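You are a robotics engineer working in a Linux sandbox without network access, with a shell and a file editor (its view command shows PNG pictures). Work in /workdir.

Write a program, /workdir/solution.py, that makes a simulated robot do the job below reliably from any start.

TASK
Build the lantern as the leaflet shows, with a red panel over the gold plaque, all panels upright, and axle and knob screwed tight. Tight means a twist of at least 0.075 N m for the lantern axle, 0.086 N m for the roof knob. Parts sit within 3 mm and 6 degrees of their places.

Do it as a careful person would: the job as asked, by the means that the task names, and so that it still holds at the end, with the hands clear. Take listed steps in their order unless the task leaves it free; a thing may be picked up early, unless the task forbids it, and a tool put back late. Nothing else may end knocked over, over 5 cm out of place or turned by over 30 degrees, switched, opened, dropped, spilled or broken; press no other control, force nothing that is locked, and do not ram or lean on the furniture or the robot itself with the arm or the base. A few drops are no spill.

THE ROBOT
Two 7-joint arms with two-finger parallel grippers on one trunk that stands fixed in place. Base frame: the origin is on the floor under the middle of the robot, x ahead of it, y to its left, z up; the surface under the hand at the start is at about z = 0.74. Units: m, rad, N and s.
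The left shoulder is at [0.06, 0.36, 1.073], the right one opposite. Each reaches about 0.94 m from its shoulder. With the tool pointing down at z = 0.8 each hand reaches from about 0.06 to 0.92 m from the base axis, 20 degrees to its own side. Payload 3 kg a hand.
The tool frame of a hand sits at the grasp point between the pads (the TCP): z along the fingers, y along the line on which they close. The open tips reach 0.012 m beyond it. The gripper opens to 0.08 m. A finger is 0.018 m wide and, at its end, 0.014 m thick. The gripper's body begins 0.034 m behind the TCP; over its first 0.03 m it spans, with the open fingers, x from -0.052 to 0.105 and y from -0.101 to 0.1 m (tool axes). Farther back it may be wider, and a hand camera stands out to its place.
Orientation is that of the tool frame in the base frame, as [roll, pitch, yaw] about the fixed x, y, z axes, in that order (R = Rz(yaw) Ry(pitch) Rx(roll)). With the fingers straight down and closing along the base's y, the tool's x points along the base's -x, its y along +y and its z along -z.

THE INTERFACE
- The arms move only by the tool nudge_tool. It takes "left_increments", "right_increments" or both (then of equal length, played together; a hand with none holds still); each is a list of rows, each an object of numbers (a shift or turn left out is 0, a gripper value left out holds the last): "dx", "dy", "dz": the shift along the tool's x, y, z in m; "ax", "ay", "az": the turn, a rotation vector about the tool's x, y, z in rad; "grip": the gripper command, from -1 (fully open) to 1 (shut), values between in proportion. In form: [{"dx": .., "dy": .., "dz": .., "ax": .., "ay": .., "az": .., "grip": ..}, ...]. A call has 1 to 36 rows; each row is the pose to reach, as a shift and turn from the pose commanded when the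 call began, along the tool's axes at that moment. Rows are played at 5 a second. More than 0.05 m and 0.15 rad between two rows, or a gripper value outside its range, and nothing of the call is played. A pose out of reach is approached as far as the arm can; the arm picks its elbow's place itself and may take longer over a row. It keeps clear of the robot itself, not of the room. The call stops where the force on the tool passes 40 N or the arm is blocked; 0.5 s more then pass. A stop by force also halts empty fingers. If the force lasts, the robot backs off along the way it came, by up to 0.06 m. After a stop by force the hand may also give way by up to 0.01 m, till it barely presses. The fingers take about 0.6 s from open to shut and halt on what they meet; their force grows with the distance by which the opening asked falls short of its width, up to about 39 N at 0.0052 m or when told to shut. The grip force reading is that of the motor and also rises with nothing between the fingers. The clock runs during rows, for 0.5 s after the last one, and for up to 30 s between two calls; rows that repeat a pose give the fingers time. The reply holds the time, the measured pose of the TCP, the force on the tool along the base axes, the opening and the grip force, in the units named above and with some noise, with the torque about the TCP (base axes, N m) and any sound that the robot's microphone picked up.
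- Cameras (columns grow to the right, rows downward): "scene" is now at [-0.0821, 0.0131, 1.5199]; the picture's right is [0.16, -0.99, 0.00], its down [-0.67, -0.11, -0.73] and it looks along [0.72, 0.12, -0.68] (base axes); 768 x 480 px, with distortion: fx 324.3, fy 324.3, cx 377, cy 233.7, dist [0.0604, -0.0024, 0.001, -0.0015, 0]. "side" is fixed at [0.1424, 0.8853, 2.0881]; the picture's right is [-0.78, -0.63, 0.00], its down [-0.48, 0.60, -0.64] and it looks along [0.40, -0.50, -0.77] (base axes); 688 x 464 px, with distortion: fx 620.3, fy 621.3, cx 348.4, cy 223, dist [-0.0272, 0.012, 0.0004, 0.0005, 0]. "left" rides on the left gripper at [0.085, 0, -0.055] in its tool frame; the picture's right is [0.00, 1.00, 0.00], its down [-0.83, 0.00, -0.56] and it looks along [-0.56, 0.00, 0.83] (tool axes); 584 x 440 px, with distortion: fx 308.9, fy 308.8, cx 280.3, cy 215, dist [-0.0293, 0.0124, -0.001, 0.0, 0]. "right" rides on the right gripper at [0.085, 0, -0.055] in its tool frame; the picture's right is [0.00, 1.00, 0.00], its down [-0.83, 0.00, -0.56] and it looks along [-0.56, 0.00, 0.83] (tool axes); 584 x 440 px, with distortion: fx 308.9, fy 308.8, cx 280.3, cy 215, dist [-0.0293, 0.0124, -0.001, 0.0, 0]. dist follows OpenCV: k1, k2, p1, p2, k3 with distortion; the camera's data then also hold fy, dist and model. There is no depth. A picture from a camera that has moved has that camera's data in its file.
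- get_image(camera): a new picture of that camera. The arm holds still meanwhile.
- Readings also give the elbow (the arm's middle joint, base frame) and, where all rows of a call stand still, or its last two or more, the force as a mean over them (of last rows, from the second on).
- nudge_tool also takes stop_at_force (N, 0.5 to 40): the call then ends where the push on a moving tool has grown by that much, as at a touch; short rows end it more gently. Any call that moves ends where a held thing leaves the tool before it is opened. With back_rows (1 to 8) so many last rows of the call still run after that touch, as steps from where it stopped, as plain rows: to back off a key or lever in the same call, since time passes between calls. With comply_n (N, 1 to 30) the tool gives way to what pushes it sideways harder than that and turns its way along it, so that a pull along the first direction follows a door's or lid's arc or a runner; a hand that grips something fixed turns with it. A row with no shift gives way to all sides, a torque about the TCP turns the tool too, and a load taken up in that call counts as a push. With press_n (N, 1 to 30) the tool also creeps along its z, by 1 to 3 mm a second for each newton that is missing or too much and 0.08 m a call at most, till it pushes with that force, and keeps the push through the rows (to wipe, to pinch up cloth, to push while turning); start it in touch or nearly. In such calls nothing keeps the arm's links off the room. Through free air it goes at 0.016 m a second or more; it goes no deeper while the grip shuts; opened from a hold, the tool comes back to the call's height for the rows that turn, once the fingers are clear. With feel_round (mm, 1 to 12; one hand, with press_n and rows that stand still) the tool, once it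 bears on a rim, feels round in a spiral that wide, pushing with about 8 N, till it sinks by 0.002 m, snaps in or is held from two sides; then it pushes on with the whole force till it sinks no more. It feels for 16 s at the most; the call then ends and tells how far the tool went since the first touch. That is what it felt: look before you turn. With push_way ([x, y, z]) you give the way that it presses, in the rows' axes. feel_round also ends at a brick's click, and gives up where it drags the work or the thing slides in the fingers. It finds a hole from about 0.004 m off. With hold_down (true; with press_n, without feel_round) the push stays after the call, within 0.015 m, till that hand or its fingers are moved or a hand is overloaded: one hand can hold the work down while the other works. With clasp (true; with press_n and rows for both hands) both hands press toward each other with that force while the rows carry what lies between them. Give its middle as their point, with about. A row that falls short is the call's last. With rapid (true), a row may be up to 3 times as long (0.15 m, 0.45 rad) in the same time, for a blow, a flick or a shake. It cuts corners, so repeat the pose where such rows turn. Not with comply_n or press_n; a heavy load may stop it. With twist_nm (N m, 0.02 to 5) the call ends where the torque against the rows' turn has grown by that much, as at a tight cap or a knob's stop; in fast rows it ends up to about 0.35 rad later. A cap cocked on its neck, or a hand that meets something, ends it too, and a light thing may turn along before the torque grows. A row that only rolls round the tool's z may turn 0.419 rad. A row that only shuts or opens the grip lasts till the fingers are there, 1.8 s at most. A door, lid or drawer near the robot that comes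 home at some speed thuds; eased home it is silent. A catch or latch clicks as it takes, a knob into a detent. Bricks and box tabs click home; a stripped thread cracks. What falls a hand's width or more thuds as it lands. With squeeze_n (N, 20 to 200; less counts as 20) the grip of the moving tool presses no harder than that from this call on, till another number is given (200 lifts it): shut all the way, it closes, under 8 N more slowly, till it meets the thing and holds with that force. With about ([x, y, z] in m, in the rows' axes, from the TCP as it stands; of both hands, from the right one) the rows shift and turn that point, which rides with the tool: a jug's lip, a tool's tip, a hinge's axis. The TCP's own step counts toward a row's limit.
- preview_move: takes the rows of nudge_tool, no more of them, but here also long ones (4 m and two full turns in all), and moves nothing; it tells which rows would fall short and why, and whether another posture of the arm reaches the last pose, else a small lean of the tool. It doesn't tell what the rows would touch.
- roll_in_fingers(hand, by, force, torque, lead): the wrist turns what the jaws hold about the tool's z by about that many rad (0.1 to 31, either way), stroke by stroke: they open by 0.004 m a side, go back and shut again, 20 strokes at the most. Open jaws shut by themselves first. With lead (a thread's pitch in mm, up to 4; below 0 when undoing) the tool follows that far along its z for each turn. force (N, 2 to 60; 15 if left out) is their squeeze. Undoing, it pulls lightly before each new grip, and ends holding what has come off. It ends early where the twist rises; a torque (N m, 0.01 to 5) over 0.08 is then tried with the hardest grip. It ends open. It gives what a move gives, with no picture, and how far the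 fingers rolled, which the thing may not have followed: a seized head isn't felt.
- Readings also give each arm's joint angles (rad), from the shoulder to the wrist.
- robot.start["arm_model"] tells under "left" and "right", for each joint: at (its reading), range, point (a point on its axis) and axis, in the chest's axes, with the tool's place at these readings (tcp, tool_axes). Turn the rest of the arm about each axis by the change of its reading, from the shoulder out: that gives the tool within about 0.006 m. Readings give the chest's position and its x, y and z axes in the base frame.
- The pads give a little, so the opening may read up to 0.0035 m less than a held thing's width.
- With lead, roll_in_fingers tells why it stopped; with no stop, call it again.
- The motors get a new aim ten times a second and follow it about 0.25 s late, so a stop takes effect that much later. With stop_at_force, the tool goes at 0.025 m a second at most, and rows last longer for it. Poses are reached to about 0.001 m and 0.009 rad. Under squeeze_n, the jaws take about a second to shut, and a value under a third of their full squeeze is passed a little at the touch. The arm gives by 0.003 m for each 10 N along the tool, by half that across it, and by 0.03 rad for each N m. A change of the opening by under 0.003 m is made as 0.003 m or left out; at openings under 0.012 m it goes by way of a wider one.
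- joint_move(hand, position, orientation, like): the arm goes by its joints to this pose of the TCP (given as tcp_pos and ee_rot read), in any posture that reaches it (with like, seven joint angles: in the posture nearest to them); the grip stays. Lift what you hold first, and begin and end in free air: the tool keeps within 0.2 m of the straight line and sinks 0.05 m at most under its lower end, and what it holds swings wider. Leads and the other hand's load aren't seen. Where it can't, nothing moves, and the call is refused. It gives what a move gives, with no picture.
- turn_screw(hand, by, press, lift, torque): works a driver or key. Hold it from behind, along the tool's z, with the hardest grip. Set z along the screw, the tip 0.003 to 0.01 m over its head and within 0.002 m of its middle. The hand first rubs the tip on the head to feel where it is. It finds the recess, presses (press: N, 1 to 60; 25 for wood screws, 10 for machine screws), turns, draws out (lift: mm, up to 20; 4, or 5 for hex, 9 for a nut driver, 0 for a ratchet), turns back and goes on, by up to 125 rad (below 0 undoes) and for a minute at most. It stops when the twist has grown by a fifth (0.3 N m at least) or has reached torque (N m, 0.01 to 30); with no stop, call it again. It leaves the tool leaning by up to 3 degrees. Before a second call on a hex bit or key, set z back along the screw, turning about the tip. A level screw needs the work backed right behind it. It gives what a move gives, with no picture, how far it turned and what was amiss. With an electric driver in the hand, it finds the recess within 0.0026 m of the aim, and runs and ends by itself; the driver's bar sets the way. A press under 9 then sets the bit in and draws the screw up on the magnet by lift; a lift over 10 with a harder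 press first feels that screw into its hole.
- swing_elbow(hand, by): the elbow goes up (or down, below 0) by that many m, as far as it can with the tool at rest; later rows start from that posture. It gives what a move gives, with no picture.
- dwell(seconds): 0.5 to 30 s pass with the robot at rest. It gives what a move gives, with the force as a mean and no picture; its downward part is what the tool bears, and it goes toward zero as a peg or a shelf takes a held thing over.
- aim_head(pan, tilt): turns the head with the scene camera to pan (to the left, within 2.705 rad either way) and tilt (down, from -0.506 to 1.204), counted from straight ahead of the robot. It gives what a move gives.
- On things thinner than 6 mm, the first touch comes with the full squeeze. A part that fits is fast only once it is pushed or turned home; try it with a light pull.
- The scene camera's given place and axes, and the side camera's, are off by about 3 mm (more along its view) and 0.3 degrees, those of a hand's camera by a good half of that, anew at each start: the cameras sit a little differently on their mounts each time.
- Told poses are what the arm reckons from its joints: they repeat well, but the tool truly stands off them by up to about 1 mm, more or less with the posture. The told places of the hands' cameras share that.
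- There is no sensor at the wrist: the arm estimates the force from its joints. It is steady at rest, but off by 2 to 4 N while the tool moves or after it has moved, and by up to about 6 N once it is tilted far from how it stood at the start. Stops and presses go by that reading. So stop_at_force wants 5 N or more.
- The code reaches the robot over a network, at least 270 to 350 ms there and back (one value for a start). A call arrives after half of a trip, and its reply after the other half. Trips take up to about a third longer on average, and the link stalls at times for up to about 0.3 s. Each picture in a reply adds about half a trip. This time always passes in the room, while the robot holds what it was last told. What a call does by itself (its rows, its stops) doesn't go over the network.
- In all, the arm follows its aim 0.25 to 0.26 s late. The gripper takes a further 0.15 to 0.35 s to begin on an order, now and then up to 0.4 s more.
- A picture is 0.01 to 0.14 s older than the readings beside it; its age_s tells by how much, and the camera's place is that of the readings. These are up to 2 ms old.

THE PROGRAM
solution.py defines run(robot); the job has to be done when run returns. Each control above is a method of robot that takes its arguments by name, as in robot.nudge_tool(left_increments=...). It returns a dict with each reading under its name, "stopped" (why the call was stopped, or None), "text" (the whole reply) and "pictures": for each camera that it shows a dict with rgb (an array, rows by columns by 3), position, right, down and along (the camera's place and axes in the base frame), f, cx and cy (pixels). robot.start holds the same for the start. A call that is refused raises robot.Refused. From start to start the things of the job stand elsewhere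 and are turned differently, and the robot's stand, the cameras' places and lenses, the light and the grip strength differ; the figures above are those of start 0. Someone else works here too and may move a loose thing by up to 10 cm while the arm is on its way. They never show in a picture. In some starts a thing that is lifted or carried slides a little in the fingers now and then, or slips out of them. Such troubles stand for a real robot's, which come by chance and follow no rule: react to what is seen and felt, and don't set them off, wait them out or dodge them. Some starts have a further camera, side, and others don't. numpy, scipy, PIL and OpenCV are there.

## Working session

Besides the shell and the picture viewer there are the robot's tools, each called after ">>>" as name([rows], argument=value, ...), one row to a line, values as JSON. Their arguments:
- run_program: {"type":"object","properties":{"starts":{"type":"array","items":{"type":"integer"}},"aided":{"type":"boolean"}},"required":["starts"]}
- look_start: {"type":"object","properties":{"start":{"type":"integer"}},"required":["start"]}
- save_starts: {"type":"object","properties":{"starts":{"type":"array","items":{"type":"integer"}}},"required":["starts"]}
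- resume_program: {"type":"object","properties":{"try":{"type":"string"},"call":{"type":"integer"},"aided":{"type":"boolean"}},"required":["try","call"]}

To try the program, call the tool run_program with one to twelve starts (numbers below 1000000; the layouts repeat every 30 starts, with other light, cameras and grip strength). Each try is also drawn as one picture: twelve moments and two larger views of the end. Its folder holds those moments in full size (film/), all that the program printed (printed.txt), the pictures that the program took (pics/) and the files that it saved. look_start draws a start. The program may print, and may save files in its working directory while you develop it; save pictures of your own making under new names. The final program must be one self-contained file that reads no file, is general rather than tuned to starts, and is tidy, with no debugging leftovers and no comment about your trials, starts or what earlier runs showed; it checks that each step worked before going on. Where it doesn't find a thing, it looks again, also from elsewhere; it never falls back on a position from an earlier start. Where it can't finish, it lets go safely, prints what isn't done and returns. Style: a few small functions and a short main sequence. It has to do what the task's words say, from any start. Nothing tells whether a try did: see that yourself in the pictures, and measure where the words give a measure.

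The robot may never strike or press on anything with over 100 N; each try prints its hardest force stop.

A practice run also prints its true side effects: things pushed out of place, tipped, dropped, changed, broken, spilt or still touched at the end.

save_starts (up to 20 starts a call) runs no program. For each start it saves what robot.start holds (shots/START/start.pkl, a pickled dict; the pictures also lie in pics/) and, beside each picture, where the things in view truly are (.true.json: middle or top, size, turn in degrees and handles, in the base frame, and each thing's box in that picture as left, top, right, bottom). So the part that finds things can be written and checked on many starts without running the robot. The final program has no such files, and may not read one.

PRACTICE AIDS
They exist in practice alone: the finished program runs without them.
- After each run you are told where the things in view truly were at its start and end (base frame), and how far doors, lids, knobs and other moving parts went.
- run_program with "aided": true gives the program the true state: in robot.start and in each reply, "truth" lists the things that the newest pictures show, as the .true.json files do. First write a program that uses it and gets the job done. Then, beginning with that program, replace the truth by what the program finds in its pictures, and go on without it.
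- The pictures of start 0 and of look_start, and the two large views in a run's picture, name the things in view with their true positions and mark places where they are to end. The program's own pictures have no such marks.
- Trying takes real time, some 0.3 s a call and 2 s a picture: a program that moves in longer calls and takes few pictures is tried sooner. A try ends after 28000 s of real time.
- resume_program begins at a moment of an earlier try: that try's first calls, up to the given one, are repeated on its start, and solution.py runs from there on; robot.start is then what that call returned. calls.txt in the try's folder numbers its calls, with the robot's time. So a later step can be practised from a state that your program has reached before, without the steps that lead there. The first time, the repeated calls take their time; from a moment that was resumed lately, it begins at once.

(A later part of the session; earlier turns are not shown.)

```bash
cd /workdir && cat src/g_scene.py src/h_look.py
```

```text
# ---------------------------------------------------------------- the things on the table

def cylinder(radius, low, high, sides=12):
    return np.vstack([ring(radius, low, sides), ring(radius, high, sides)])


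def across(width, heights, yaws=CIRCLE, out=0.0):
    """Grips across a part, best deep and at the first height; the camera is toward its foot or, in low grips, its top."""
    return [Grip(at(-(out + back) * heading(yaw), z), down(yaw + PI * up, PI * (up - 0.5)), width, 400 * back + 20 * (heights[0] - z) + 2 * up)
            for z in heights for up in {False, z < 0.03} for yaw in yaws for back in (0, 0.003, 0.006, 0.0095)]


class Thing:
    """shape gives its edges and bodies its bulk; a part is gripped across width, at grip over its foot."""

    def __init__(self, name, colour, shape, bodies, width=0, grip=0, yaws=ROUND, leans=(0,), **more):
        self.name, self.colour, self.bodies, self.width = name, colour, bodies, width
        self.shape = self.held_shape = self.seated_shape = shape
        self.least = 0.25  # the share of its edges that has to show in the fingers and on its seat
        self.grips = [Grip((0, 0, grip + 0.003 * bool(lean)), down(yaw, lean), width) for lean in leans for yaw in yaws]
        self.points = np.vstack([np.linspace(body[:, None], body[::2], 7).reshape(-1, 3) for body in bodies])
        self.height = self.points[:, 2].max()
        self.middle, self.top = self.height / 2 * Z, [self.height * Z]
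        self.pose = self.slot = self.seat = None  # in the room, in its rack, and on the base once it is there
        self.play = 0.003, 0.003, 0.05  # how far it may lean and turn where it stands
        self.squeeze, self.threaded, self.fallen = 200, False, False
        self.spin = 0.02  # how far it may turn as the fingers shut
        self.pivots = self.sways = [0]  # how it may swing between the pads, and lean in its slot
        self.slack = 0.005  # from how far above its place it finds its own way down
        self.rock = 0.004  # how far it may tilt on the lantern
        self.spots = []  # where its colour shows when a rack or the base bears it
        self.lying_grips = []
        self.rolls = [0]  # the turns about its axis that show other edges in the same outline
        self.top_mark = None  # tells how well pictures bear out which end is its top
        vars(self).update(more)

    def rise_over(self, seat):
        """How much higher its main body reaches than it would on this seat."""
        return (self.pose @ self.bodies[0])[:, 2].max() - (seat @ self.bodies[0])[:, 2].max()


def all_things():
    knob_grips = [Grip((-0.004, 0, 0.013), down(yaw, level + lean), 0.025)
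                  for yaw, level in ((PI, PI / 2), (0, -PI / 2)) for lean in (0, -0.4, 0.4, 0.7)]
    things = [
        Thing("base", "wood", base_shape, [cylinder(0.112, 0, 0.022, 6)]),
        Thing("block", "tan", block_shape, [box(0.056, 0.134, 0, 0.02)]),
        Thing("comb", "tan", comb_shape, [box(0.1, 0.069, 0, 0.024)]),
        Thing("leaflet", "white", None, [box(0.03, 0.21, 0, z) + z / 2 * X for z in (0.06, 0.14, 0.22, 0.32)]),
        Thing("roof", "red", roof_shape, [cylinder(0.112, 0, 0.02, 6), cylinder(0.08, 0, 0.035, 6), cylinder(0.015, 0, 0.055)],
              0.029, 0.049, leans=(0, 0.35, 0.55, 0.72), top=ring(0.065, 0.024, 6, PI / 6), spin=0.12, slack=0.012, rock=0.02,
              spots=LOOKS["roof"][0][0][1]),
        Thing("drum", "teal", drum_shape, [cylinder(0.029, 0, 0.073)], 0.055, 0.06, leans=(0, 0.4), squeeze=20,
              lying_grips=across(0.055, [0.02]), top_mark=vanes_mark),
        Thing("lamp", "white", lamp_shape, [cylinder(0.027, 0, 0.022)], 0.054, 0.0145, leans=(0, 0.4), squeeze=20),
        Thing("knob", "gold", knob_shape, [KNOB_BODY], 0.025, 0.016, threaded=True, lying_grips=knob_grips),
        Thing("axle", "steel", axle_shape, [cylinder(0.007, 0, 0.041), cylinder(0.004, 0, 0.1875)], 0.0075, 0.168,
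              slot=("block", AXLE_SLOT), threaded=True, slack=0.007, lying_grips=across(0.0135, (0.031, 0.02)))]
    post_grips = across(0.0235, (0.07, 0.05, 0.028, 0.015))
    things += [Thing(f"post {k + 1}", "wood", post_shape, [cylinder(0.012, 0.012, 0.139), cylinder(0.008, 0, 0.012)], 0.0235, 0.127, SIXTHS + PI / 6,
                     slot=("block", slot), lying_grips=post_grips, rolls=SIXTHS / 3, spots=lattice([0], [0], (0.062, 0.118)))
               for k, slot in enumerate(POST_SLOTS)]
    panel_grips = across(0.075, (0.06, 0.04, 0.02), (PI / 2, -PI / 2)) + across(0.005, (0.06, 0.04, 0.02), (0, PI), 0.026)
    for name, colour, slots, contrast in (("red", "red", RED_SLOTS, -REDDER), ("yellow", "gold", YELLOW_SLOTS, -GOLDEN)):
        shape = partial(panel_shape, contrast=contrast)
        things += [Thing(f"{name} panel {k + 1}", colour, shape, [PANEL_BODY], 0.005, 0.113, (0, PI), slot=("comb", slot),
                         held_shape=partial(shape, held=True), seated_shape=seated_panel_shape, least=0.5,
                         play=(0.04, 0.003, 0.05), pivots=np.linspace(-0.4, 0.4, 11), sways=(0, -0.08, 0.08), lying_grips=panel_grips,
                         top_mark=partial(plain_mark, colour), spots=lattice((-0.03, 0, 0.03), [0], (0.062, 0.118)))
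                   for k, slot in enumerate(slots)]
    return {thing.name: thing for thing in things}


def cells(points):
    """Rows and columns of the grid under these points."""
    index = np.clip(((points[:, :2] - GRID[0, 0, :2]) / CELL).round().astype(int), 0, np.array(GRID.shape[:2]) - 1)
    return index[:, 0], index[:, 1]


def relief(things):
    """How high these things stand over each cell of the grid."""
    heights = np.zeros(GRID.shape[:2], np.float32)
    for points in sorted((thing.pose @ body for thing in things for body in thing.bodies), key=lambda p: p[:, 2].max()):
        cv2.fillConvexPoly(heights, cv2.convexHull(np.c_[cells(points)[::-1]].astype(np.int32)), points[:, 2].max())
    return heights


def distance_to(mask):
    return CELL * cv2.distanceTransform((~mask).astype(np.uint8), cv2.DIST_L2, 5)


class Room:
    """Tells how awkward poses of a hand are among some things."""

    def __init__(self, things):
        self.heights = relief(things)
        self.grown = [(n * CELL, cv2.dilate(self.heights, cv2.getStructuringElement(cv2.MORPH_ELLIPSE, (2 * n + 1,) * 2))) for n in (1, 2, 3, 5, 8)]

    def cost(self, hand, tool, opening):
        stretch, twist = hand.stretch(tool), abs(hand.twist(tool) + hand.side * PI / 4)
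        if not 0.3 < stretch < 0.7165 or twist + 0.7 * norm(tool.R[:2, 2]) > 2.6 or (bend := hand.bend(tool)) < -0.42:
            return np.inf
        parts = hand.body(tool, opening)
        if any((part[:, 2] < np.maximum(heights[cells(part)], TABLE - 0.001)).any() for part, (_, heights) in zip(parts, self.grown)):
            return np.inf
        points = np.vstack(parts)
        under = cells(points)
        close = np.array([(points[:, 2] < heights[under] + margin).sum() for margin, heights in self.grown])
        failures = sum(norm((aim.p - tool.p)[:2]) < 0.03 and (aim.R * tool.R).sum() > 2.9 for aim in hand.failed_aims)
        return (np.sqrt(close) @ (0, 1, 0.5, 0.2, 0.06) + 60 * max(stretch - 0.68, 0) + 3 * max(twist - 2.2, 0) + 4 * failures
                + 4 * max(-bend, 0) + 0.25 * abs(hand.twist(tool)) + 1.5 * norm(tool.R[:2, 2]) + 4 * max(-hand.side * tool.p[1], 0))

    def raised(self, hand, way):
        """The way, raised so that the hand and what it holds pass over everything."""
        load = hand.hold @ hand.held.points
        points = [np.vstack([*hand.body(tool, hand.opening), tool @ load]) for tool in way]
        need = np.array([tool.p[2] + (np.maximum(self.grown[3][1][cells(p)], TABLE) + 0.03 - p[:, 2]).max() for tool, p in zip(way, points)])
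        steps = np.arange(len(way))
        heights = (np.maximum(need, [tool.p[2] for tool in way]) - 0.016 * (abs(steps[:, None] - steps) - 1).clip(0)).max(1)
        return [Pose(at(tool.p, z), tool.R) for tool, z in zip(way, heights)]


class Scene:
    """The robot's hands and what it knows of the table."""

    def __init__(self, robot):
        self.robot, self.things = robot, all_things()
        self.hands = [Hand(robot, name) for name in ("left", "right")]
        self.base = self.things["base"]
        self.table_edge = self.bare = None  # for each cell: how far inside the table's edge it is, whether it shows bare
        self.plaque_known = False
        self.busy = None  # the part that was last reached for
        self.tries = 0  # that have failed at this step

    def bar(self, least):
        """How well a thing has to match; less is asked where looking anew has shown nothing better."""
        return least * 0.8 ** np.clip(self.tries - 1, 0, 3)

    def others(self, *things):
        return [thing for thing in self.things.values() if thing.pose and thing not in things and not self.holder(thing)]

    def holder(self, part):
        return next((hand for hand in self.hands if hand.held is part), None)

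    def parts(self, kind):
        return [thing for thing in self.things.values() if kind in thing.name]

    def riders(self, thing):
        """The parts that a rack or the base bears, each with its pose on it."""
        if thing is self.base:
            return [(part, part.seat) for part in self.things.values() if part.seat]
        return [(part, Pose(part.slot[1])) for part in self.things.values() if part.slot and part.slot[0] == thing.name]

    def nearest_hand(self, part):
        return min(self.hands, key=lambda hand: norm(hand.pose.p - part.pose.p))

    def put(self, thing, pose):
        """Notes where a thing stands, and with it the parts that it bears."""
        thing.pose = pose
        for part, place in self.riders(thing):
            part.pose = pose @ place

    def travel(self, hand, goal, opening=None):
        """Sends the other hand aside and takes this one to goal, above all that stands on the table."""
        for other in self.hands:
            if other is not hand and not other.held and norm(other.pose.p - other.aside.p) > 0.05:
                other.go_aside()
        self.cross(hand, goal, opening)

    def cross(self, hand, goal, opening=None):
        if hand.held:
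            return self.carry(hand, goal)
        near = distance_to_way(hand.pose.p, goal.p) < 0.17
        hand.travel(goal, max(relief(self.others(self.things["leaflet"]))[near].max(), TABLE + 0.1) + 0.045, opening=opening)

    def carry(self, hand, goal):
        """Carries the held part to goal at an easy pace, over the table and no higher than things need."""
        def risk(way):
            places = np.array([pose.p for pose in way])
            return places[:, 2].mean() + 0.1 * norm(np.diff(places, axis=0)).sum() + 3 * (0.08 - self.table_edge[cells(places)]).clip(0).mean()
        room, count = Room(self.others()), 4 + int(norm(goal.p - hand.pose.p) / 0.016)
        way = min((room.raised(hand, hand.way_to(goal, count, detour)) for detour in (0, -0.15, 0.15, -0.3, 0.3)), key=risk)
        hand.follow(2 * way[:1] + way + way[-1:], goal, pace=0.022)  # repeated poses keep the corners square

    def plan(self, part, places, grips):
        """The best hand, grip and place for taking a part to one of these places."""
        room, best = Room(self.others(part)), (np.inf,)
        for hand in self.hands:
            picks = [(room.cost(hand, part.pose @ grip, grip.opening) + grip.cost, grip) for grip in grips]
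            for cost, grip in sorted(picks, key=lambda pick: pick[0]):
                for place in places if cost < best[0] else ():
                    swing = abs(hand.twist(place @ grip) - hand.twist(part.pose @ grip))
                    total = cost + room.cost(hand, place @ grip, grip.opening) + 0.15 * swing
                    best = min(best, (total, hand, grip, place), key=lambda option: option[0])
        if best[0] == np.inf:
            raise OutOfReach(f"no hand gets at the {part.name}")
        return best[1:]


def distance_to_way(first, last):
    """For each cell, how far it is from the straight way between two points."""
    way, offset = (last - first)[:2], GRID[..., :2] - first[:2]
    return norm(offset - np.clip(offset @ way / (way @ way + 1e-9), 0, 1)[..., None] * way)


# ---------------------------------------------------------------- looking

LYING = turn(PI / 2 * Y)
LOOKOUTS = ((0.66, 0.28), (0.66, -0.2)), ((0.6, 0.5), (0.64, -0.05)), ((0.64, 0.05), (0.6, -0.5))


def fit_standing(views, shape, play, pose, reach):
    """Fits a thing that rests on something, within about reach of this pose."""
    return best_fit(views, shape, pose, (reach, reach, 0.0008, *play), standing(pose.p, pose.yaw))


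def fit_knob(views, knob, middle):
    """The knob, standing or lying any way round this point."""
    poses = [standing(at(middle, TABLE))] + [Pose(at(middle - 0.014 * heading(a), TABLE + 0.0125), turn(a * Z) @ LYING) for a in ROUND]
    return best_of(fit(views, knob.shape, pose, (0.004, 0.004, 0, 0, 0, 0.15), Pose(at(middle, TABLE))) for pose in poses)


def near(point, reach):
    return norm(GRID[..., :2] - point[:2]) < reach


def find(scene, chart, thing, allowed):
    """Searches the chart for a thing with the parts that show on it, and notes its place."""
    probes, yaws, least = LOOKS[thing.name]
    shape, riders = thing.shape, ([(part, place) for part, place in scene.riders(thing) if part.name == "roof"]
                                  or [(part, place) for part, place in scene.riders(thing) if len(part.spots) and not part.fallen])
    if riders:
        probes = [(colour, points, weight / 2) for colour, points, weight in probes]
        probes += [(part.colour, place @ part.spots, 0.5 / len(riders)) for part, place in riders]
    if thing is scene.base and thing.pose:
        yaws = thing.pose.yaw + np.arange(-6, 6) * PI / 36
    if thing is scene.base and riders:
        shape = group((shape, Pose((0, 0, 0))), *[(part.shape, place) for part, place in riders])
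        allowed, least = allowed & near(thing.pose.p, 0.15), 0.45
    pose, score = chart.search(probes, yaws, allowed)
    close = [view for view in chart.views if view.camera.p[2] < 1.35]
    if thing.name == "knob":
        pose, share = fit_knob(close, thing, pose.p)
    elif shape:
        pose, share = fit_standing(close, shape, thing.play, pose, 0.005)
        if thing.pose and (again := fit_standing(close, shape, thing.play, thing.pose, 0.003))[1] > max(share - 0.1, 0.3):
            pose, share = again
        pose = standing(at(pose.p, TABLE), pose.yaw)
    if shape and share < 0.15 and thing.pose and norm(pose.p - thing.pose.p) < 0.04:  # its colours alone give only a rough place
        pose = thing.pose
    found = score > scene.bar(least) or shape and share > 0.45 and score > 0.6 * least
    if found:
        scene.put(thing, pose)
    return found


def find_plaque(scene, chart):
    """Turns the base's frame so that the plaque lies between its sockets 0 and 1."""
    spots = lattice((0.098, 0.0995), np.linspace(-0.018, 0.018, 7), [0.0195])
    gold = [chart.share("gold", (scene.base.pose @ standing((0, 0, 0), a + PI / 6) @ spots)[None]).mean() for a in SIXTHS]
    if max(gold) > 0.25 + sorted(gold)[-2]:
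        scene.put(scene.base, scene.base.pose @ standing((0, 0, 0), SIXTHS[np.argmax(gold)]))
        scene.plaque_known = True


def find_table(scene, chart):
    shows, say = chart.look_up("table", GRID + TABLE * Z)
    scene.bare = (shows * (say > 0)).max(0) > 0.5
    inner = distance_to(chart.share("table", GRID + TABLE * Z) < 0.5) > 0.014
    _, patches, sizes, _ = cv2.connectedComponentsWithStats(inner.astype(np.uint8))
    largest = (patches == 1 + sizes[1:, cv2.CC_STAT_AREA].argmax()).astype(np.uint8)
    top = cv2.fillConvexPoly(largest, cv2.convexHull(cv2.findNonZero(largest)), 1)
    scene.table_edge = distance_to(top == 0) + 0.01 * top


def survey(scene, all_round=False):
    """Finds all that stands on the table; for what it misses it looks again from elsewhere. Gives the hands' views."""
    views = []
    for spots in LOOKOUTS:
        for hand, spot in sorted(zip(scene.hands, spots), key=lambda move: abs(move[0].pose.p[1]) - abs(move[1][1])):
            scene.cross(hand, hand.within_reach(Pose((*spot, 1.12), down(0, 0.35))), None if hand.held else 0.08)
        views += [hand.look().without(*hand.hiding()) for hand in scene.hands]
        if all_round and spots != LOOKOUTS[-1]:
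            continue
        chart = Map(views + [View(scene.robot.get_image(camera="scene")["pictures"]["scene"])])
        find_table(scene, chart)
        missing, found = [], []
        for thing in map(scene.things.get, LOOKS):
            if thing.seat or thing.fallen or scene.holder(thing):
                continue
            if thing.name == "drum":
                chart.hide([part.pose @ body for bearer in found for part, _ in scene.riders(bearer) for body in part.bodies])
            needed = thing.width or thing is scene.base or any(not part.fallen for part, _ in scene.riders(thing))
            if not find(scene, chart, thing, (scene.table_edge > 0) & (relief(found) == 0)) and needed:
                missing.append(thing.name)
            elif thing.pose:
                found.append(thing)
        if "base" not in missing and not any(part.seat for part in scene.parts("post")):
            find_plaque(scene, chart)
        if not missing and scene.plaque_known:
            return views
    raise Trouble("can't find the " + " or the ".join(missing or ["plaque"]))


def clear_view(scene, hand, thing):
    """A new view, less the hand and the tall things that stand before this one."""
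    view = hand.look()

    def distance(other):
        return norm((other.pose.p - view.camera.p)[:2])
    before = [other for other in scene.others(thing) if other.width and other.height > 0.05 and distance(other) < distance(thing) - 0.01]
    fingers = [other.pose @ body for other in scene.hands if other.held is thing for body in other.bodies[:2]]
    return view.without(*hand.hiding(), *fingers, *[other.pose @ body for other in before for body in other.bodies])


def see(scene, hand, part, reach):
    """Finds a part close to where it is thought to be."""
    views = [clear_view(scene, hand, part)]
    close = fit_standing(views, part.shape, part.play, part.pose, reach)
    swayed = [part.pose @ Pose((0, 0, 0), turn(sway * X)) for sway in part.sways]
    wide = best_of(fit_standing(views, part.shape, part.play, start, 3 * reach) for start in swayed)
    pose, share = wide if wide[1] > close[1] + 0.15 else close
    if share < scene.bar(0.3):
        raise Trouble(f"the {part.name} isn't seen where it was")
    part.pose = pose


def see_held(hand, view):
    """Finds how the held part sits in the fingers now."""
    part, pose = hand.held, hand.pose @ hand.hold
    out = unit(np.cross(hand.pose.R[:, 1], pose.R[:, 2]))
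    frame = Pose(hand.pose.p, np.c_[out, np.cross(pose.R[:, 2], out), pose.R[:, 2]])
    close = best_fit([view], part.held_shape, pose, (0.001, 0.0004, 0.0015, 0.004, 0.01, part.spin), frame)
    swung = [frame @ Pose((0, 0, 0), turn(pivot * Y)) @ frame.inverse() @ pose for pivot in part.pivots]
    wide = best_of(best_fit([view], part.held_shape, start, (0.003, 0.0004, 0.007, 0.004, 0.025, 2 * part.spin), frame) for start in swung)
    pose, share = wide if wide[1] > close[1] + 0.08 else close
    if share < part.least:
        raise Trouble(f"the {part.name} isn't seen in the fingers")
    hand.hold = hand.pose.inverse() @ pose


def see_lantern(scene, views, marks, point):
    """Finds the base by these marks; its pose is noted so that this point of it comes out right."""
    base = scene.base
    if marks is base_shape:
        views = [view.without(*[part.pose @ body for part, _ in scene.riders(base) for body in part.bodies]) for view in views]
    pose, share = best_fit(views, marks, base.pose, (0.003, 0.003, 0.0005, 0.002, 0.002, 0.025))
    if share < scene.bar(0.25):
        raise Trouble("the lantern isn't seen where it was")
    scene.put(base, standing(at(pose @ point - turn(pose.yaw * Z) @ point, TABLE), pose.yaw))


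def look_over(scene, thing, stands, count=1):
    """Views of a thing from above and from different sides; stands are the camera's distances and leans, the best first."""
    room, views = Room(scene.others()), []
    options = [(room.cost(hand, tool, 0.08) + 2 * rank, hand, yaw, tool)
               for rank, (distance, lean) in enumerate(stands) for hand in scene.hands for yaw in ROUND
               for tool in [Pose(thing.pose @ thing.middle, down(yaw, lean)) @ Pose(-(hand.mount @ (distance * Z)))]]
    options = sorted((option for option in options if option[0] < np.inf), key=lambda option: option[0])
    if not options:
        raise OutOfReach(f"no hand gets over the {thing.name}")
    while options and len(views) < count:
        _, hand, yaw, tool = min(options, key=lambda option: option[0] + 2 * bool(views and option[1] is not hand))
        scene.travel(hand, tool, 0.08)
        views.append(hand.look().without(*hand.hiding()))
        options = [option for option in options if abs(wrap(option[2] - yaw)) > 1.4]
    return views


def clues_to(scene, view, part):
    """For each pixel: 1 where the part's colour shows unexplained, below 0 where it doesn't show, 0 where it may be hidden."""
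    def beside(things, pixels=7):
        return cv2.erode(view.without(*[thing.pose @ body for thing in things for body in thing.bodies]).free, np.ones((pixels, pixels)))
    others = scene.others(part)
    alike = [thing for thing in others if thing.width or part.colour == thing.colour]
    on_table = 1 - view.without(GRID[scene.table_edge > 0] + TABLE * Z).free
    unexplained = beside(alike) * beside([thing for thing in others if not thing.shape], 45) * on_table
    in_sight = beside([thing for thing in others if thing.height > 0.05])
    return np.where(blotches(view, part.colour), unexplained, -in_sight * (0.3 if part.colour == "steel" else 1))


def at_rest(part, pose):
    """The pose, set square on the table if it is nearly so."""
    up = unit(pose.R[2] * (abs(pose.R[2]) > 0.2))
    square = Pose(pose @ part.middle, turn(np.cross(pose.R @ up, Z)) @ pose.R) @ Pose(-part.middle)
    height = (square @ part.points)[:, 2].min() - TABLE
    return square.shifted(-height * Z) if height < 0.004 else pose


def rests(part, middle):
    """The ways in which a stubby part, whose outline tells little, may stand or lie at this point."""
    turns = [np.eye(3)] + [turn(a * Z) @ LYING for a in CIRCLE[:36:2]] if part.height < 0.1 else []
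    return [at_rest(part, Pose(at(middle, TABLE), R) @ Pose(-part.middle)) for R in turns]


def fit_any_way(scene, views, part, poses, flips=(0, PI)):
    """Fits a part near one of these poses, with either end up and any way round; gives its pose and the share."""
    chart, spread = Map(views), (0.003, 0.003, 0.003, 0.04, 0.04, 0.15 if len(part.rolls) > 1 else 0.04)
    twins = [other.pose @ other.middle for other in scene.others(part) if other.colour == part.colour]

    def closely(pose):
        pose, share = best_fit(views, part.shape, pose, spread, pose @ Pose(part.middle))
        return pose, share * all(norm(pose @ part.middle - twin) > 0.012 for twin in twins)

    def merit(result):
        return result[1] + 0.05 * result[0].R[2, 2] + (0.5 * part.top_mark(chart, result[0]) if part.top_mark and result[1] else 0)
    ways = [pose @ Pose(part.middle, turn(flip * Y) @ turn(roll * Z)) @ Pose(-part.middle)
            for pose in poses for flip in flips for roll in part.rolls]
    pose, _ = max(map(closely, ways), key=merit)
    return closely(closely(pose)[0])


def far_guess(scene, views, part):
    """Where a part lies, roughly, by these far views."""
    clues = [clues_to(scene, view, part) for view in views]
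    votes = sum(sample(clue.clip(0), view.project(GRID + (TABLE + 0.02) * Z)) for view, clue in zip(views, clues))
    votes = cv2.blur(votes, (3, 3)) * (scene.table_edge > 0)
    return hunt(views, clues, part, GRID[votes >= 0.4 * votes.max()])


def locate(scene, part, far_views):
    """Finds a part however it has fallen: roughly in the far views or where it was last, then closely from above."""
    guesses, best, part.fallen = [part.pose], (part.pose, scene.bar(0.35)), True
    if far_views:
        guesses.insert(int(bool(part.seat or part.slot)), far_guess(scene, far_views, part))
    for part.pose in guesses:
        with suppress(OutOfReach):
            views = look_over(scene, part, ((0.22, 0.2), (0.3, 0.2), (0.25, -0.25), (0.35, -0.25)), 3)
            outline_at = hunt(views, [clues_to(scene, view, part) for view in views], part, (part.pose @ part.middle)[None])
            result = fit_any_way(scene, views, part, [outline_at, part.pose] + rests(part, outline_at @ part.middle))
            best = max(best, result, key=lambda option: option[1])
        if best[1] > 0.5:
            break
    part.pose = best[0]
    if best[1] == scene.bar(0.35):
        raise Trouble(f"the {part.name} can't be found")
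    part.pose, part.slot, part.play = at_rest(part, part.pose), None, (0.01, 0.01, 0.05)
    if part.name == "knob":  # its grips count on its x axis pointing down
        part.pose = part.pose @ standing((0, 0, 0), bearing(-part.pose.R[2]))


def height_over_seat(scene, views, part, doubt=0.0):
    """How far above its seat a part is seen, or None; away from the seat it has to match better by doubt."""
    seat, spread = scene.base.pose @ part.seat, (0.001 * len(views), 0.001 * len(views), 0.003, part.rock, part.rock, 0.02)
    tries = [best_fit(views, part.seated_shape, seat.shifted(z * Z), spread) for z in (0, 0.008, 0.016, 0.025, 0.034)]
    pose, share = max(tries, key=lambda result: result[1] - doubt * (result[0].p[2] > seat.p[2] + 0.004))
    part.pose = pose if share > part.least else seat
    return part.rise_over(seat) if share > part.least else None


def views_round(scene, hand, part):
    """Two views of a part on the lantern from above: with the hand as it is turned, and a quarter turn on."""
    top = at(part.pose.p, max(part.pose.p[2] + part.height + 0.025, TABLE + AXLE_TOP + 0.025))
    yaw, views = bearing(hand.pose.R[:, 1]) - PI / 2, []
    for quarter in (0, np.copysign(PI / 2, hand.twist(Pose(top, down(yaw))) + hand.side * PI / 4)):
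        scene.travel(hand, hand.within_reach(Pose(top, down(yaw - quarter))), 0.05)
        views.append(clear_view(scene, hand, part))
    return views
```

```bash
cd /workdir && cat src/i_handle.py
```

```text
# ---------------------------------------------------------------- handling

def take(scene, part, hand, grip):
    """Grips a part; it is seen from above and again between the fingers."""
    scene.busy = part
    rise = (part.pose @ np.vstack(part.bodies))[:, 2].max() + 0.045 - (part.pose @ grip).p[2]
    scene.travel(hand, (part.pose @ grip).shifted(rise * Z), grip.opening)
    see(scene, hand, part, 0.004)
    hand.move((part.pose @ grip).shifted((rise - 0.015) * Z), part.pose @ grip, stop_at_force=10)
    if norm(hand.pose.p - part.pose @ grip.p) > 0.004:
        raise hand.failure(f"met something on its way to the {part.name}")
    with suppress(Trouble):
        see(scene, hand, part, 0.002)
    hand.settle(Pose(at(part.pose @ grip.p, hand.pose.p[2]), part.pose.R @ grip.R), 0.0013)
    miss = hand.pose.inverse() @ part.pose @ grip
    hand.shut(part.squeeze if grip.width < 0.07 else 20)
    if abs(hand.opening - grip.width) > 0.004:
        raise hand.failure(f"missed the {part.name}")
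    hand.held, hand.grip, part.slot = part, grip, None
    hand.hold = Pose(miss.p * (1, 0, 1), turn(rotvec(miss.R) * Y)) @ grip.inverse()  # the pads square the rest


def let_go(hand):
    part = hand.held
    part.pose, part.fallen = hand.pose @ hand.hold, False
    hand.open(hand.grip.opening - 0.002)
    hand.move(hand.within_reach(hand.pose.shifted(0.07 * Z)))


def set_down(scene, hand, place):
    scene.travel(hand, hand.carrying(place.shifted(0.02 * Z)))
    with suppress(Trouble):
        see_held(hand, hand.look())
    hand.touch(hand.carrying(place.shifted(-0.001 * Z)))
    let_go(hand)


def free_spots(scene, part, allowed=True):
    """For each hand, a few bare spots of the table with room around them."""
    gap, spots = distance_to(relief(scene.others(part)) > 0), []
    radius = norm((part.pose @ part.points - part.pose @ part.middle)[:, :2]).max()
    crowding = (5 * (0.11 - gap).clip(0) + 60 * (radius + 0.025 - gap).clip(0) + 30 * (0.03 - distance_to(~scene.bare)).clip(0)
                + 4 * (0.13 - scene.table_edge).clip(0) + norm(GRID[..., :2] - part.pose.p[:2]))
    for hand in scene.hands:
        reach = norm(GRID[..., :2] - hand.shoulder[:2])
        cost = np.where(allowed & (gap > radius + 0.01) & (scene.table_edge > 0.055) & (reach < 0.77), crowding + 3 * (reach - 0.66).clip(0), np.inf)
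        for _ in range(6):
            if cost.min() < np.inf:
                spots.append(GRID.reshape(-1, 3)[cost.argmin()] + TABLE * Z)
                cost[near(spots[-1], 0.08)] = np.inf
    if not spots:
        raise OutOfReach(f"there is no room for the {part.name}")
    return spots


def same_way_up(part, spots):
    rest = at_rest(part, Pose(TABLE * Z, part.pose.R) @ Pose(-part.middle))
    return [standing(at(spot, 0), a) @ rest for spot in spots for a in ROUND[::2]]


def easiest(scene, hand, places):
    """The place to which a hand best takes what it holds."""
    room = Room(scene.others())

    def cost(place):
        tool = hand.carrying(place)
        return room.cost(hand, tool, hand.grip.opening) + 0.15 * abs(hand.twist(tool) - hand.twist(hand.pose))
    place = min(places, key=cost)
    if cost(place) == np.inf:
        raise OutOfReach(f"the {hand.name} hand can't take the {hand.held.name} to its place")
    return place


def lay_down(scene, hand):
    """Puts what a hand holds, if anything, on a free spot of the table."""
    if part := hand.held:
        if hand.grip in part.lying_grips and not is_lying(part):
            part.pose = Pose(hand.pose.p, down(0)) @ hand.hold
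        set_down(scene, hand, easiest(scene, hand, same_way_up(part, free_spots(scene, part))))


def is_lying(part):
    return part.pose.R[2, 2] < 0.7


def grips_on(part):
    return part.lying_grips if is_lying(part) else part.grips


def shift(scene, part, hand, grip, place):
    take(scene, part, hand, grip)
    set_down(scene, hand, place)


def drag(scene, thing, points, way):
    """Draws a thing this way over the table, with the shut fingertips on one of these points of its top."""
    room = Room(scene.others(thing))

    def cost(hand, tool):
        poses = [tool.shifted(part * way) for part in (0, 0.25, 0.5, 0.75, 1)]
        return 0.6 * sum(room.cost(hand, pose, 0) for pose in poses) + 3 * abs(hand.twist(poses[0]) - hand.twist(poses[-1]))
    options = [(hand, Pose(point + (0.012 * np.cos(lean) + 0.009 * abs(np.sin(lean))) * Z, down(yaw, lean)))
               for point in points for hand in scene.hands for yaw in ROUND for lean in (0, 0.3, -0.3, 0.55, 0.8)]
    hand, touch = min(options, key=lambda option: cost(*option))
    if cost(hand, touch) == np.inf:
        raise OutOfReach(f"no hand gets at the {thing.name}")
    scene.travel(hand, touch.shifted(0.015 * Z), 0)
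    if not hand.touch(touch.shifted(-0.012 * Z)):
        raise hand.failure(f"missed the {thing.name}")
    pressed = Pose(at(touch.p, hand.pose.p[2] - (0.002 if thing.width else 0.004)), touch.R)
    ramp = [between(hand.pose, pressed, part) for part in (0.25, 0.5, 0.75, 1)]
    hand.move(*ramp, pressed.shifted(way), pressed.shifted(way + 0.008 * Z), pressed.shifted(way + 0.035 * Z), pace=0.014)
    scene.put(thing, thing.pose.shifted(way))


def draw_free(scene, part):
    """Draws a part a short way, to where the fingers get round it."""
    room, points = Room(scene.others(part)), part.pose @ part.points
    grips = [grip for grip in grips_on(part) if (part.pose @ grip).R[2, 2] < -0.9]
    rise = (part.points.max(0) / abs(part.pose.R[2]).clip(0.001))[:2].min()
    back = [part.pose @ (k * part.middle) + rise * Z for k in (1, 0.6, 1.4, 0.3, 1.7)] if is_lying(part) else part.pose @ part.top

    def blocked(way):
        under = cells(points + way)
        return np.mean((room.heights[under] > points[:, 2] + 0.002) | (scene.table_edge[under] == 0))

    def handy(way):
        return any(room.cost(hand, (part.pose @ grip).shifted(way + 0.001 * Z), grip.opening + 0.016) < 15 for hand in scene.hands for grip in grips)
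    gap, ways = distance_to(room.heights > 0).clip(0, 0.05), [length * heading(a) for length in (0.03, 0.05, 0.08, 0.11, 0.15, 0.2) for a in ROUND]
    for way in sorted(ways, key=lambda way: norm(way) - 1.5 * gap[cells(points + way)].mean()):
        if max(blocked(k * way) for k in np.linspace(0.1, 1, 10)) <= blocked(0 * Z) + 0.01 and handy(way):
            with suppress(OutOfReach):
                drag(scene, part, back, way)
                return locate(scene, part, [])
    raise OutOfReach(f"no hand gets at the {part.name}")


def hand_over(scene, giver):
    """Holds a part that is gripped across upright before the robot, where the other hand takes it by its top."""
    part, taker = giver.held, next(hand for hand in scene.hands if hand is not giver)
    lean = giver.grip.R[2, 0] * PI / 2
    offer = Pose((0.6, 0.08 * giver.side, 0.98), down(giver.side * lean, lean))
    back = Pose(-0.08 * Z)
    scene.travel(giver, Room(scene.others()).raised(giver, [offer, offer @ back])[0])
    part.pose, room = giver.pose @ giver.hold, Room([giver])

    def best_grip():
        return min(part.grips, key=lambda grip: room.cost(taker, part.pose @ grip, grip.opening))
    scene.travel(taker, (part.pose @ best_grip()).shifted(0.06 * Z), best_grip().opening)
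    part.pose, _ = fit_any_way(scene, [clear_view(scene, taker, part)], part, [part.pose], flips=[0])
    take(scene, part, taker, best_grip())
    giver.open(giver.grip.opening)
    giver.move(giver.pose @ back)
    scene.carry(taker, taker.pose.shifted(-0.08 * giver.side * Y))


def plan_pick(scene, part, places=None):
    """The hand, grip and place for a part; one that no hand gets at is drawn free first, unless that would topple it."""
    for drags_left in (3, 2, 1, 0):
        try:
            return scene.plan(part, places or [part.pose], grips_on(part))
        except OutOfReach:
            if not drags_left or part.height > 0.1 and not is_lying(part):
                raise
            draw_free(scene, part)


def move_aside(scene, part, allowed):
    shift(scene, part, *plan_pick(scene, part, same_way_up(part, free_spots(scene, part, allowed))))


def take_for(scene, part, places):
    """Gets a part by its top into a hand that can take it to one of these places; gives the hand and that place."""
    if not scene.holder(part):
        take(scene, part, *plan_pick(scene, part, None if is_lying(part) else places)[:2])
    if scene.holder(part).grip not in part.grips:
        hand_over(scene, scene.holder(part))
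    return scene.holder(part), easiest(scene, scene.holder(part), places)


def over(scene, hand, seat, z):
    """The pose of the tool that has the held part's foot this high over a seat on the base."""
    return hand.carrying(scene.base.pose @ Pose(at(seat.p, z), seat.R))


def line_up(scene, hand, seat, entry, hover, marks):
    """Brings the held part from hover to just above entry, where it meets the lantern."""
    for _ in range(3):
        view = hand.look()
        see_held(hand, view)
        if marks:
            see_lantern(scene, [view.without(*hand.hiding())], marks, at(seat.p, entry))
        if norm((over(scene, hand, seat, entry + hover).p - hand.pose.p)[:2]) < 0.004:
            break
        hand.move(over(scene, hand, seat, entry + hover))
    tool = over(scene, hand, seat, entry + 0.004)
    hand.settle(tool, 0.0005, hand.hold.p)
    if norm((hand.pose @ hand.hold.p - tool @ hand.hold.p)[:2]) > 0.0025:
        raise hand.failure(f"doesn't get the {hand.held.name} over its place")


def lower(hand, depth, feel):
    """Lowers the held part till its foot is this high over the table, and tells if it got there.

    Where it catches, it is pushed again and may feel for the way in; not so a panel, which would swing and lever at the posts.
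    """
    def left_to_go():
        return (hand.pose @ hand.hold).p[2] - TABLE - depth
    stiff = len(hand.held.pivots) == 1
    stuck_above = np.inf if stiff else hand.held.slack
    while left_to_go() > hand.held.slack:
        hand.move(hand.pose.shifted(-(left_to_go() + 0.001) * Z), pace=0.0035, stop_at_force=8)
        if left_to_go() > stuck_above and stiff and feel:
            hand.nudge([{}], press_n=10, feel_round=4, push_way=(-Z @ hand.pose.R).tolist())
        if left_to_go() > stuck_above:
            return False
        stuck_above = max(left_to_go() - 0.004, hand.held.slack)
    return True


def insert(scene, hand, seat, marks, entry, hover, depth):
    """Lines the held part up and lowers it; where it doesn't go in, it is lifted and tried anew, then a little to each side."""
    scene.travel(hand, over(scene, hand, seat, entry + hover))
    for tries, aside in enumerate((0 * Z, 0 * Z, *ring(0.0014, 0, 3, PI / 6))):
        line_up(scene, hand, seat @ Pose(aside), entry, hover, marks)
        if lower(hand, depth, feel=tries > 0):
            return
        hand.move(hand.pose.shifted((TABLE + entry + hover - (hand.pose @ hand.hold).p[2]) * Z), pace=0.01)
    raise Trouble(f"the {hand.held.name} doesn't go in")


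def is_seated(scene, hand, part, glance=False):
    """Whether a part is seen on its seat: at a glance from where the hand is, or else from two sides."""
    views = [clear_view(scene, hand, part)] if glance else views_round(scene, hand, part)
    height = height_over_seat(scene, views, part, 0.1)
    return height is not None and abs(height) < 0.005 or glance and is_seated(scene, hand, part)


def mount(scene, part, seats, marks, entry, hover, depth):
    """Brings a part to one of its seats: lined up by the marks at hover over entry, and let go at depth."""
    if part.seat:
        return
    hand, place = take_for(scene, part, [scene.base.pose @ Pose(at(seat.p, depth), seat.R) for seat in seats])
    seat = min(seats, key=lambda seat: abs(wrap((scene.base.pose @ seat).yaw - place.yaw)))
    insert(scene, hand, seat, marks, entry, hover, depth)
    let_go(hand)
    part.seat, part.pose = seat, scene.base.pose @ seat
    if not part.threaded and not is_seated(scene, hand, part, glance="panel" not in part.name):
        raise Trouble(f"the {part.name} isn't seen in its place")


def roll(scene, hand, part, by):
    """Turns a part on its thread with the hardest grip; tells how far the fingers went and if the twist ended it."""
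    tool = Pose(part.pose @ part.grips[0].p, down(bearing(part.pose.p - hand.shoulder) - hand.side * PI / 4))
    hand.travel(Pose(at(tool.p, hand.pose.p[2]), tool.R), 0, opening=part.width + 0.016)
    if hand.move(tool, stop_at_force=10):
        raise hand.failure(f"met something on its way to the {part.name}")
    try:
        reply = hand.read(scene.robot.roll_in_fingers(hand=hand.name, by=by, force=60, torque=0.2, lead=1000 * LEAD))
    except scene.robot.Refused:
        hand.read(scene.robot.dwell(seconds=1))
        return 0, False
    return reply["fingers rolled"], "twist" in (reply["stopped"] or "")


def screw(scene, part):
    """Rolls a part down its thread till, on its seat, it takes the full twist or the hardest grip turns it no deeper."""
    hand, heights, rolled, firm, stalls = scene.nearest_hand(part), [], 0, False, 0
    while stalls < 3 and len(heights) < 10:
        heights.append(height_over_seat(scene, views_round(scene, hand, part), part))
        if heights[-1] is None:
            raise Trouble(f"the {part.name} isn't seen on its thread")
        if len(heights) > 2 and (firm or heights[-2] - heights[-1] < LEAD * (rolled / (2 * PI) - 1)):
            if max(heights[-2:]) < 0.0025:
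                return
            stalls += 1
        rolled, firm = roll(scene, hand, part, 16 if heights[-1] > 0.001 else 11)
    raise Trouble(f"the {part.name} doesn't get tight")
```

```bash
cd /workdir && cat src/j_steps.py src/k_main.py
```

```text
# ---------------------------------------------------------------- the steps

def on_axis(z, yaws=ROUND):
    return [standing((0, 0, z), yaw) for yaw in yaws]


def working_spot(scene):
    """Where the base should stand for both hands to reach all round it, with a clear way there."""
    here = scene.base.pose.p
    reach = np.max([norm(GRID[..., :2] - hand.shoulder[:2]) for hand in scene.hands], 0)
    if reach[cells(here[None])] < 0.695:
        return here
    gap = distance_to(relief([thing for thing in scene.others(scene.base) if thing.name in ("block", "comb", "roof")]) > 0)
    spots = GRID.reshape(-1, 3)
    narrowest = np.min([gap[cells(here + part * (spots - here))] for part in np.linspace(0.15, 1, 12)], 0).reshape(gap.shape)
    cost = (norm(GRID[..., :2] - here[:2]) + 8 * (reach - 0.675).clip(0) + 60 * (reach - 0.695).clip(0)
            + 6 * (0.135 - gap).clip(0) + 40 * (0.115 - narrowest).clip(0)
            + 12 * (0.1 - scene.table_edge).clip(0) + 100 * (0.08 - scene.table_edge).clip(0))
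    return at(spots[cost.argmin()], TABLE)


def see_knob(scene, knob):
    scene.busy = knob
    if not knob.fallen:
        views = look_over(scene, knob, [(0.16, 0.4), (0.25, 0.2)])
        spot, _ = Map(views).search(*LOOKS["knob"][:2], near(knob.pose.p, 0.04))
        pose, share = fit_knob(views, knob, spot.p)
        if share < scene.bar(0.4):
            raise Trouble("the knob isn't seen where it was")
        knob.pose = pose


def stand_up(scene, knob, allowed):
    """Turns the lying knob nearly upright, in a grip that leans one way at first and the other way after.

    Where it lies badly for that, it is only laid down on a better spot.
    """
    spots, room = free_spots(scene, knob, allowed), Room(scene.others(knob))
    grips = [Grip((-0.004, 0, 0.013), down(yaw, lean), knob.width) for yaw, lean in ((PI, 1.03), (0, -0.73))]
    places = [standing(spot + 0.0025 * Z, yaw) @ Pose((0, 0, 0), turn(0.19 * Y)) for spot in spots for yaw in ROUND[::2]]
    with suppress(OutOfReach):
        return shift(scene, knob, *scene.plan(knob, places, grips))
    ways = [(hand, grip) for hand in scene.hands for grip in grips if any(room.cost(hand, place @ grip, grip.opening) < 9 for place in places)]
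    for limit in (4, 9):
        handy = [pose for pose in same_way_up(knob, spots) if any(room.cost(hand, pose @ grip, 0.047) < limit for hand, grip in ways)]
        with suppress(OutOfReach):
            return shift(scene, knob, *scene.plan(knob, handy, knob.lying_grips))
    move_aside(scene, knob, allowed & ~near(knob.pose.p, 0.1))


def clear_way(scene, here, goal):
    """Takes the small parts off the way of the base, and the knob well away from where the lantern will stand."""
    off_way, knob = distance_to_way(here, goal), scene.things["knob"]

    def in_the_way(part):
        return off_way[cells(part.pose.p[None])] < min(0.155, norm((part.pose.p - here)[:2]) - 0.005)
    for part in filter(in_the_way, map(scene.things.get, ("drum", "lamp"))):
        move_aside(scene, part, off_way > 0.19)
    if off_way[cells(knob.pose.p[None])] < 0.2:
        with suppress(() if in_the_way(knob) else OutOfReach):
            see_knob(scene, knob)
            (stand_up if is_lying(knob) else move_aside)(scene, knob, off_way > 0.24)


def bring_base_near(scene):
    for hand in scene.hands:
        lay_down(scene, hand)
    for _ in range(3):
        here, goal = scene.base.pose.p, working_spot(scene)
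        clear_way(scene, here, goal)
        if norm((goal - here)[:2]) < 0.008:
            return
        scene.busy = None
        drag(scene, scene.base, [at(here + 0.05 * unit(goal - here), TABLE + 0.022)], at(goal - here, 0))
        survey(scene)


def fit_axle(scene, axle):
    mount(scene, axle, on_axis(0.022), base_shape, entry=0.038, hover=0.012, depth=0.024)
    views = views_round(scene, scene.nearest_hand(axle), axle)
    see_lantern(scene, views, base_shape, axle.seat.p)
    axle.pose, _ = best_fit(views, axle.shape, axle.pose, (0.006, 0.006, 0.003, 0.01, 0.01, 0))
    if norm((axle.pose.p - scene.base.pose.p)[:2]) > 0.004:
        raise Trouble("the axle isn't on its stud")
    scene.plaque_known = False  # the base may turn with the axle
    screw(scene, axle)


def thread_on(scene, part, z, hover):
    """Threads a part on the axle as far as the gripper can go, and lets it slide home."""
    marks = group((base_shape, Pose((0, 0, 0))), (partial(tip_shape, low=0.06), Pose(0.022 * Z)))
    mount(scene, part, on_axis(z), marks, AXLE_TOP, hover, depth=AXLE_TOP - 0.026 - part.grips[0].p[2])


def set_post(scene, post, socket):
    seats = [standing(at(SOCKET * heading(SIXTHS[socket]), 0.01), SIXTHS[socket] + a) for a in SIXTHS[::2]]
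    mount(scene, post, seats, base_shape, entry=0.022, hover=0.035, depth=0.01)


def set_panel(scene, panel, side):
    angle = SIXTHS[side] + PI / 6
    middle = at(SOCKET * 0.866 * heading(angle), 0.023)
    posts = [(post_shape, post.seat) for post in scene.parts("post") if post.seat and norm((post.seat.p - middle)[:2]) < 0.05]
    mount(scene, panel, [standing(middle, angle + a) for a in (PI / 2, -PI / 2)], group((base_shape, Pose((0, 0, 0))), *posts),
          entry=0.149, hover=0.02, depth=AXLE_TOP - 0.027 - 0.113)


def put_roof(scene, roof):
    """The roof hides the lantern, so the hand that will bring it looks there first."""
    seats = on_axis(0.1395, SIXTHS)
    if not scene.holder(roof) and norm((roof.pose.p - scene.base.pose.p)[:2]) > 0.05:
        hand, grip, place = plan_pick(scene, roof, [scene.base.pose @ seat for seat in seats])
        scene.travel(hand, (place @ grip).shifted(0.06 * Z), 0.05)
        marks = group((partial(tip_shape, low=0.12), Pose(0.022 * Z)), *[(post_shape, post.seat) for post in scene.parts("post")])
        see_lantern(scene, [hand.look().without(*hand.hiding())], marks, AXLE_TOP * Z)
        take(scene, roof, hand, grip)
    mount(scene, roof, seats, None, AXLE_TOP, hover=0.015, depth=0.1395)


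def ready_knob(scene, knob):
    """Has the knob stand upright on the table."""
    for hand in scene.hands:
        lay_down(scene, hand)
    for _ in range(5):
        see_knob(scene, knob)
        if not is_lying(knob):
            return
        stand_up(scene, knob, ~near(scene.base.pose.p, 0.19))
    raise Trouble("the knob doesn't stand up")


def screw_knob(scene, knob):
    if not knob.seat and not any(hand.held and hand.grip in knob.grips for hand in scene.hands):
        ready_knob(scene, knob)
    marks = group((roof_shape, scene.things["roof"].seat), (partial(tip_shape, low=0.174), Pose(0.022 * Z)))
    mount(scene, knob, on_axis(0.194), marks, AXLE_TOP, hover=0.025, depth=0.202)
    screw(scene, knob)


# ---------------------------------------------------------------- the job

def put_away(scene):
    for hand in scene.hands:
        lay_down(scene, hand)
        hand.go_aside()


def free_hands(scene):
    """Notes what has slipped out of the fingers, and takes the empty hands off whatever they were about."""
    for hand in scene.hands:
        if hand.held:
            hand.read(scene.robot.dwell(seconds=2))
        if not hand.held or hand.opening < hand.grip.width / 2:
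            hand.open(hand.opening + 0.015)
            hand.move(hand.within_reach(hand.pose @ Pose(-0.05 * Z)))
            hand.go_aside()


def recover(scene, new_grip):
    """Looks at the table anew and finds the part that was being handled, which may be on its seat after all."""
    free_hands(scene)
    if new_grip:
        put_away(scene)
    part = scene.busy
    if not part or scene.holder(part):
        return survey(scene)
    part.fallen = True
    views = survey(scene, all_round=True)
    if not part.seat or part.threaded or not is_seated(scene, scene.nearest_hand(part), part):
        locate(scene, part, views)
    seat = part.seat and scene.base.pose @ part.seat
    if seat and norm((part.pose @ part.middle - seat @ part.middle)[:2]) < 0.0045 and abs(part.rise_over(seat)) < (0.02 if part.threaded else 0.006):
        part.pose, part.fallen = seat, False
    else:
        part.seat = None


def next_part(scene, kind):
    """One in the fingers, else one that lies in the lantern's way, else the nearest in its rack, which makes room for the rest."""
    def turn_of(part):
        astray = part.fallen * np.sign(norm((part.pose @ part.middle - scene.base.pose.p)[:2]) - 0.2)
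        return not scene.holder(part), astray, part.pose.p[0]
    return min((part for part in scene.parts(kind) if not part.seat), key=turn_of)


def attempt(scene, kind, step):
    """Does a step, with a part of this kind if it takes one; after trouble it looks and tries again."""
    parts = []
    for scene.tries in range(TRIES):
        try:
            if scene.tries:
                recover(scene, new_grip=scene.tries == TRIES // 2)
            if kind and not any(part.seat for part in parts):
                parts = [next_part(scene, kind)]
            scene.busy = parts[0] if parts else None
            return step(scene, *parts)
        except Trouble as trouble:
            print("trouble:", trouble)
    raise Trouble(f"no success in {TRIES} tries")


TRIES = 8
STEPS = [("finding the parts", None, survey), ("bringing the base within reach", None, bring_base_near),
         ("axle", "axle", fit_axle), ("finding the plaque", None, survey),
         ("lamp", "lamp", partial(thread_on, z=0.024, hover=0.04)), ("drum", "drum", partial(thread_on, z=0.064, hover=0.03)),
         *[(f"post in socket {k + 1}", "post", partial(set_post, socket=k)) for k in range(6)],
         *[(f"red panel on side {k + 1}", "red", partial(set_panel, side=k)) for k in (0, 2, 4)],
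         *[(f"yellow panel on side {k + 1}", "yellow", partial(set_panel, side=k)) for k in (1, 3, 5)],
         ("roof", "roof", put_roof), ("knob", "knob", screw_knob)]


def run(robot):
    scene = Scene(robot)
    for done, (name, kind, step) in enumerate(STEPS):
        try:
            attempt(scene, kind, step)
        except (Trouble, robot.Refused) as trouble:
            print(f"Stopped: {trouble}. Not done:", ", ".join(name for name, _, _ in STEPS[done:]))
            break
        print("done:", name)
    try:
        put_away(scene)
    except (Trouble, robot.Refused) as trouble:
        print("The hands aren't clear:", trouble)
```

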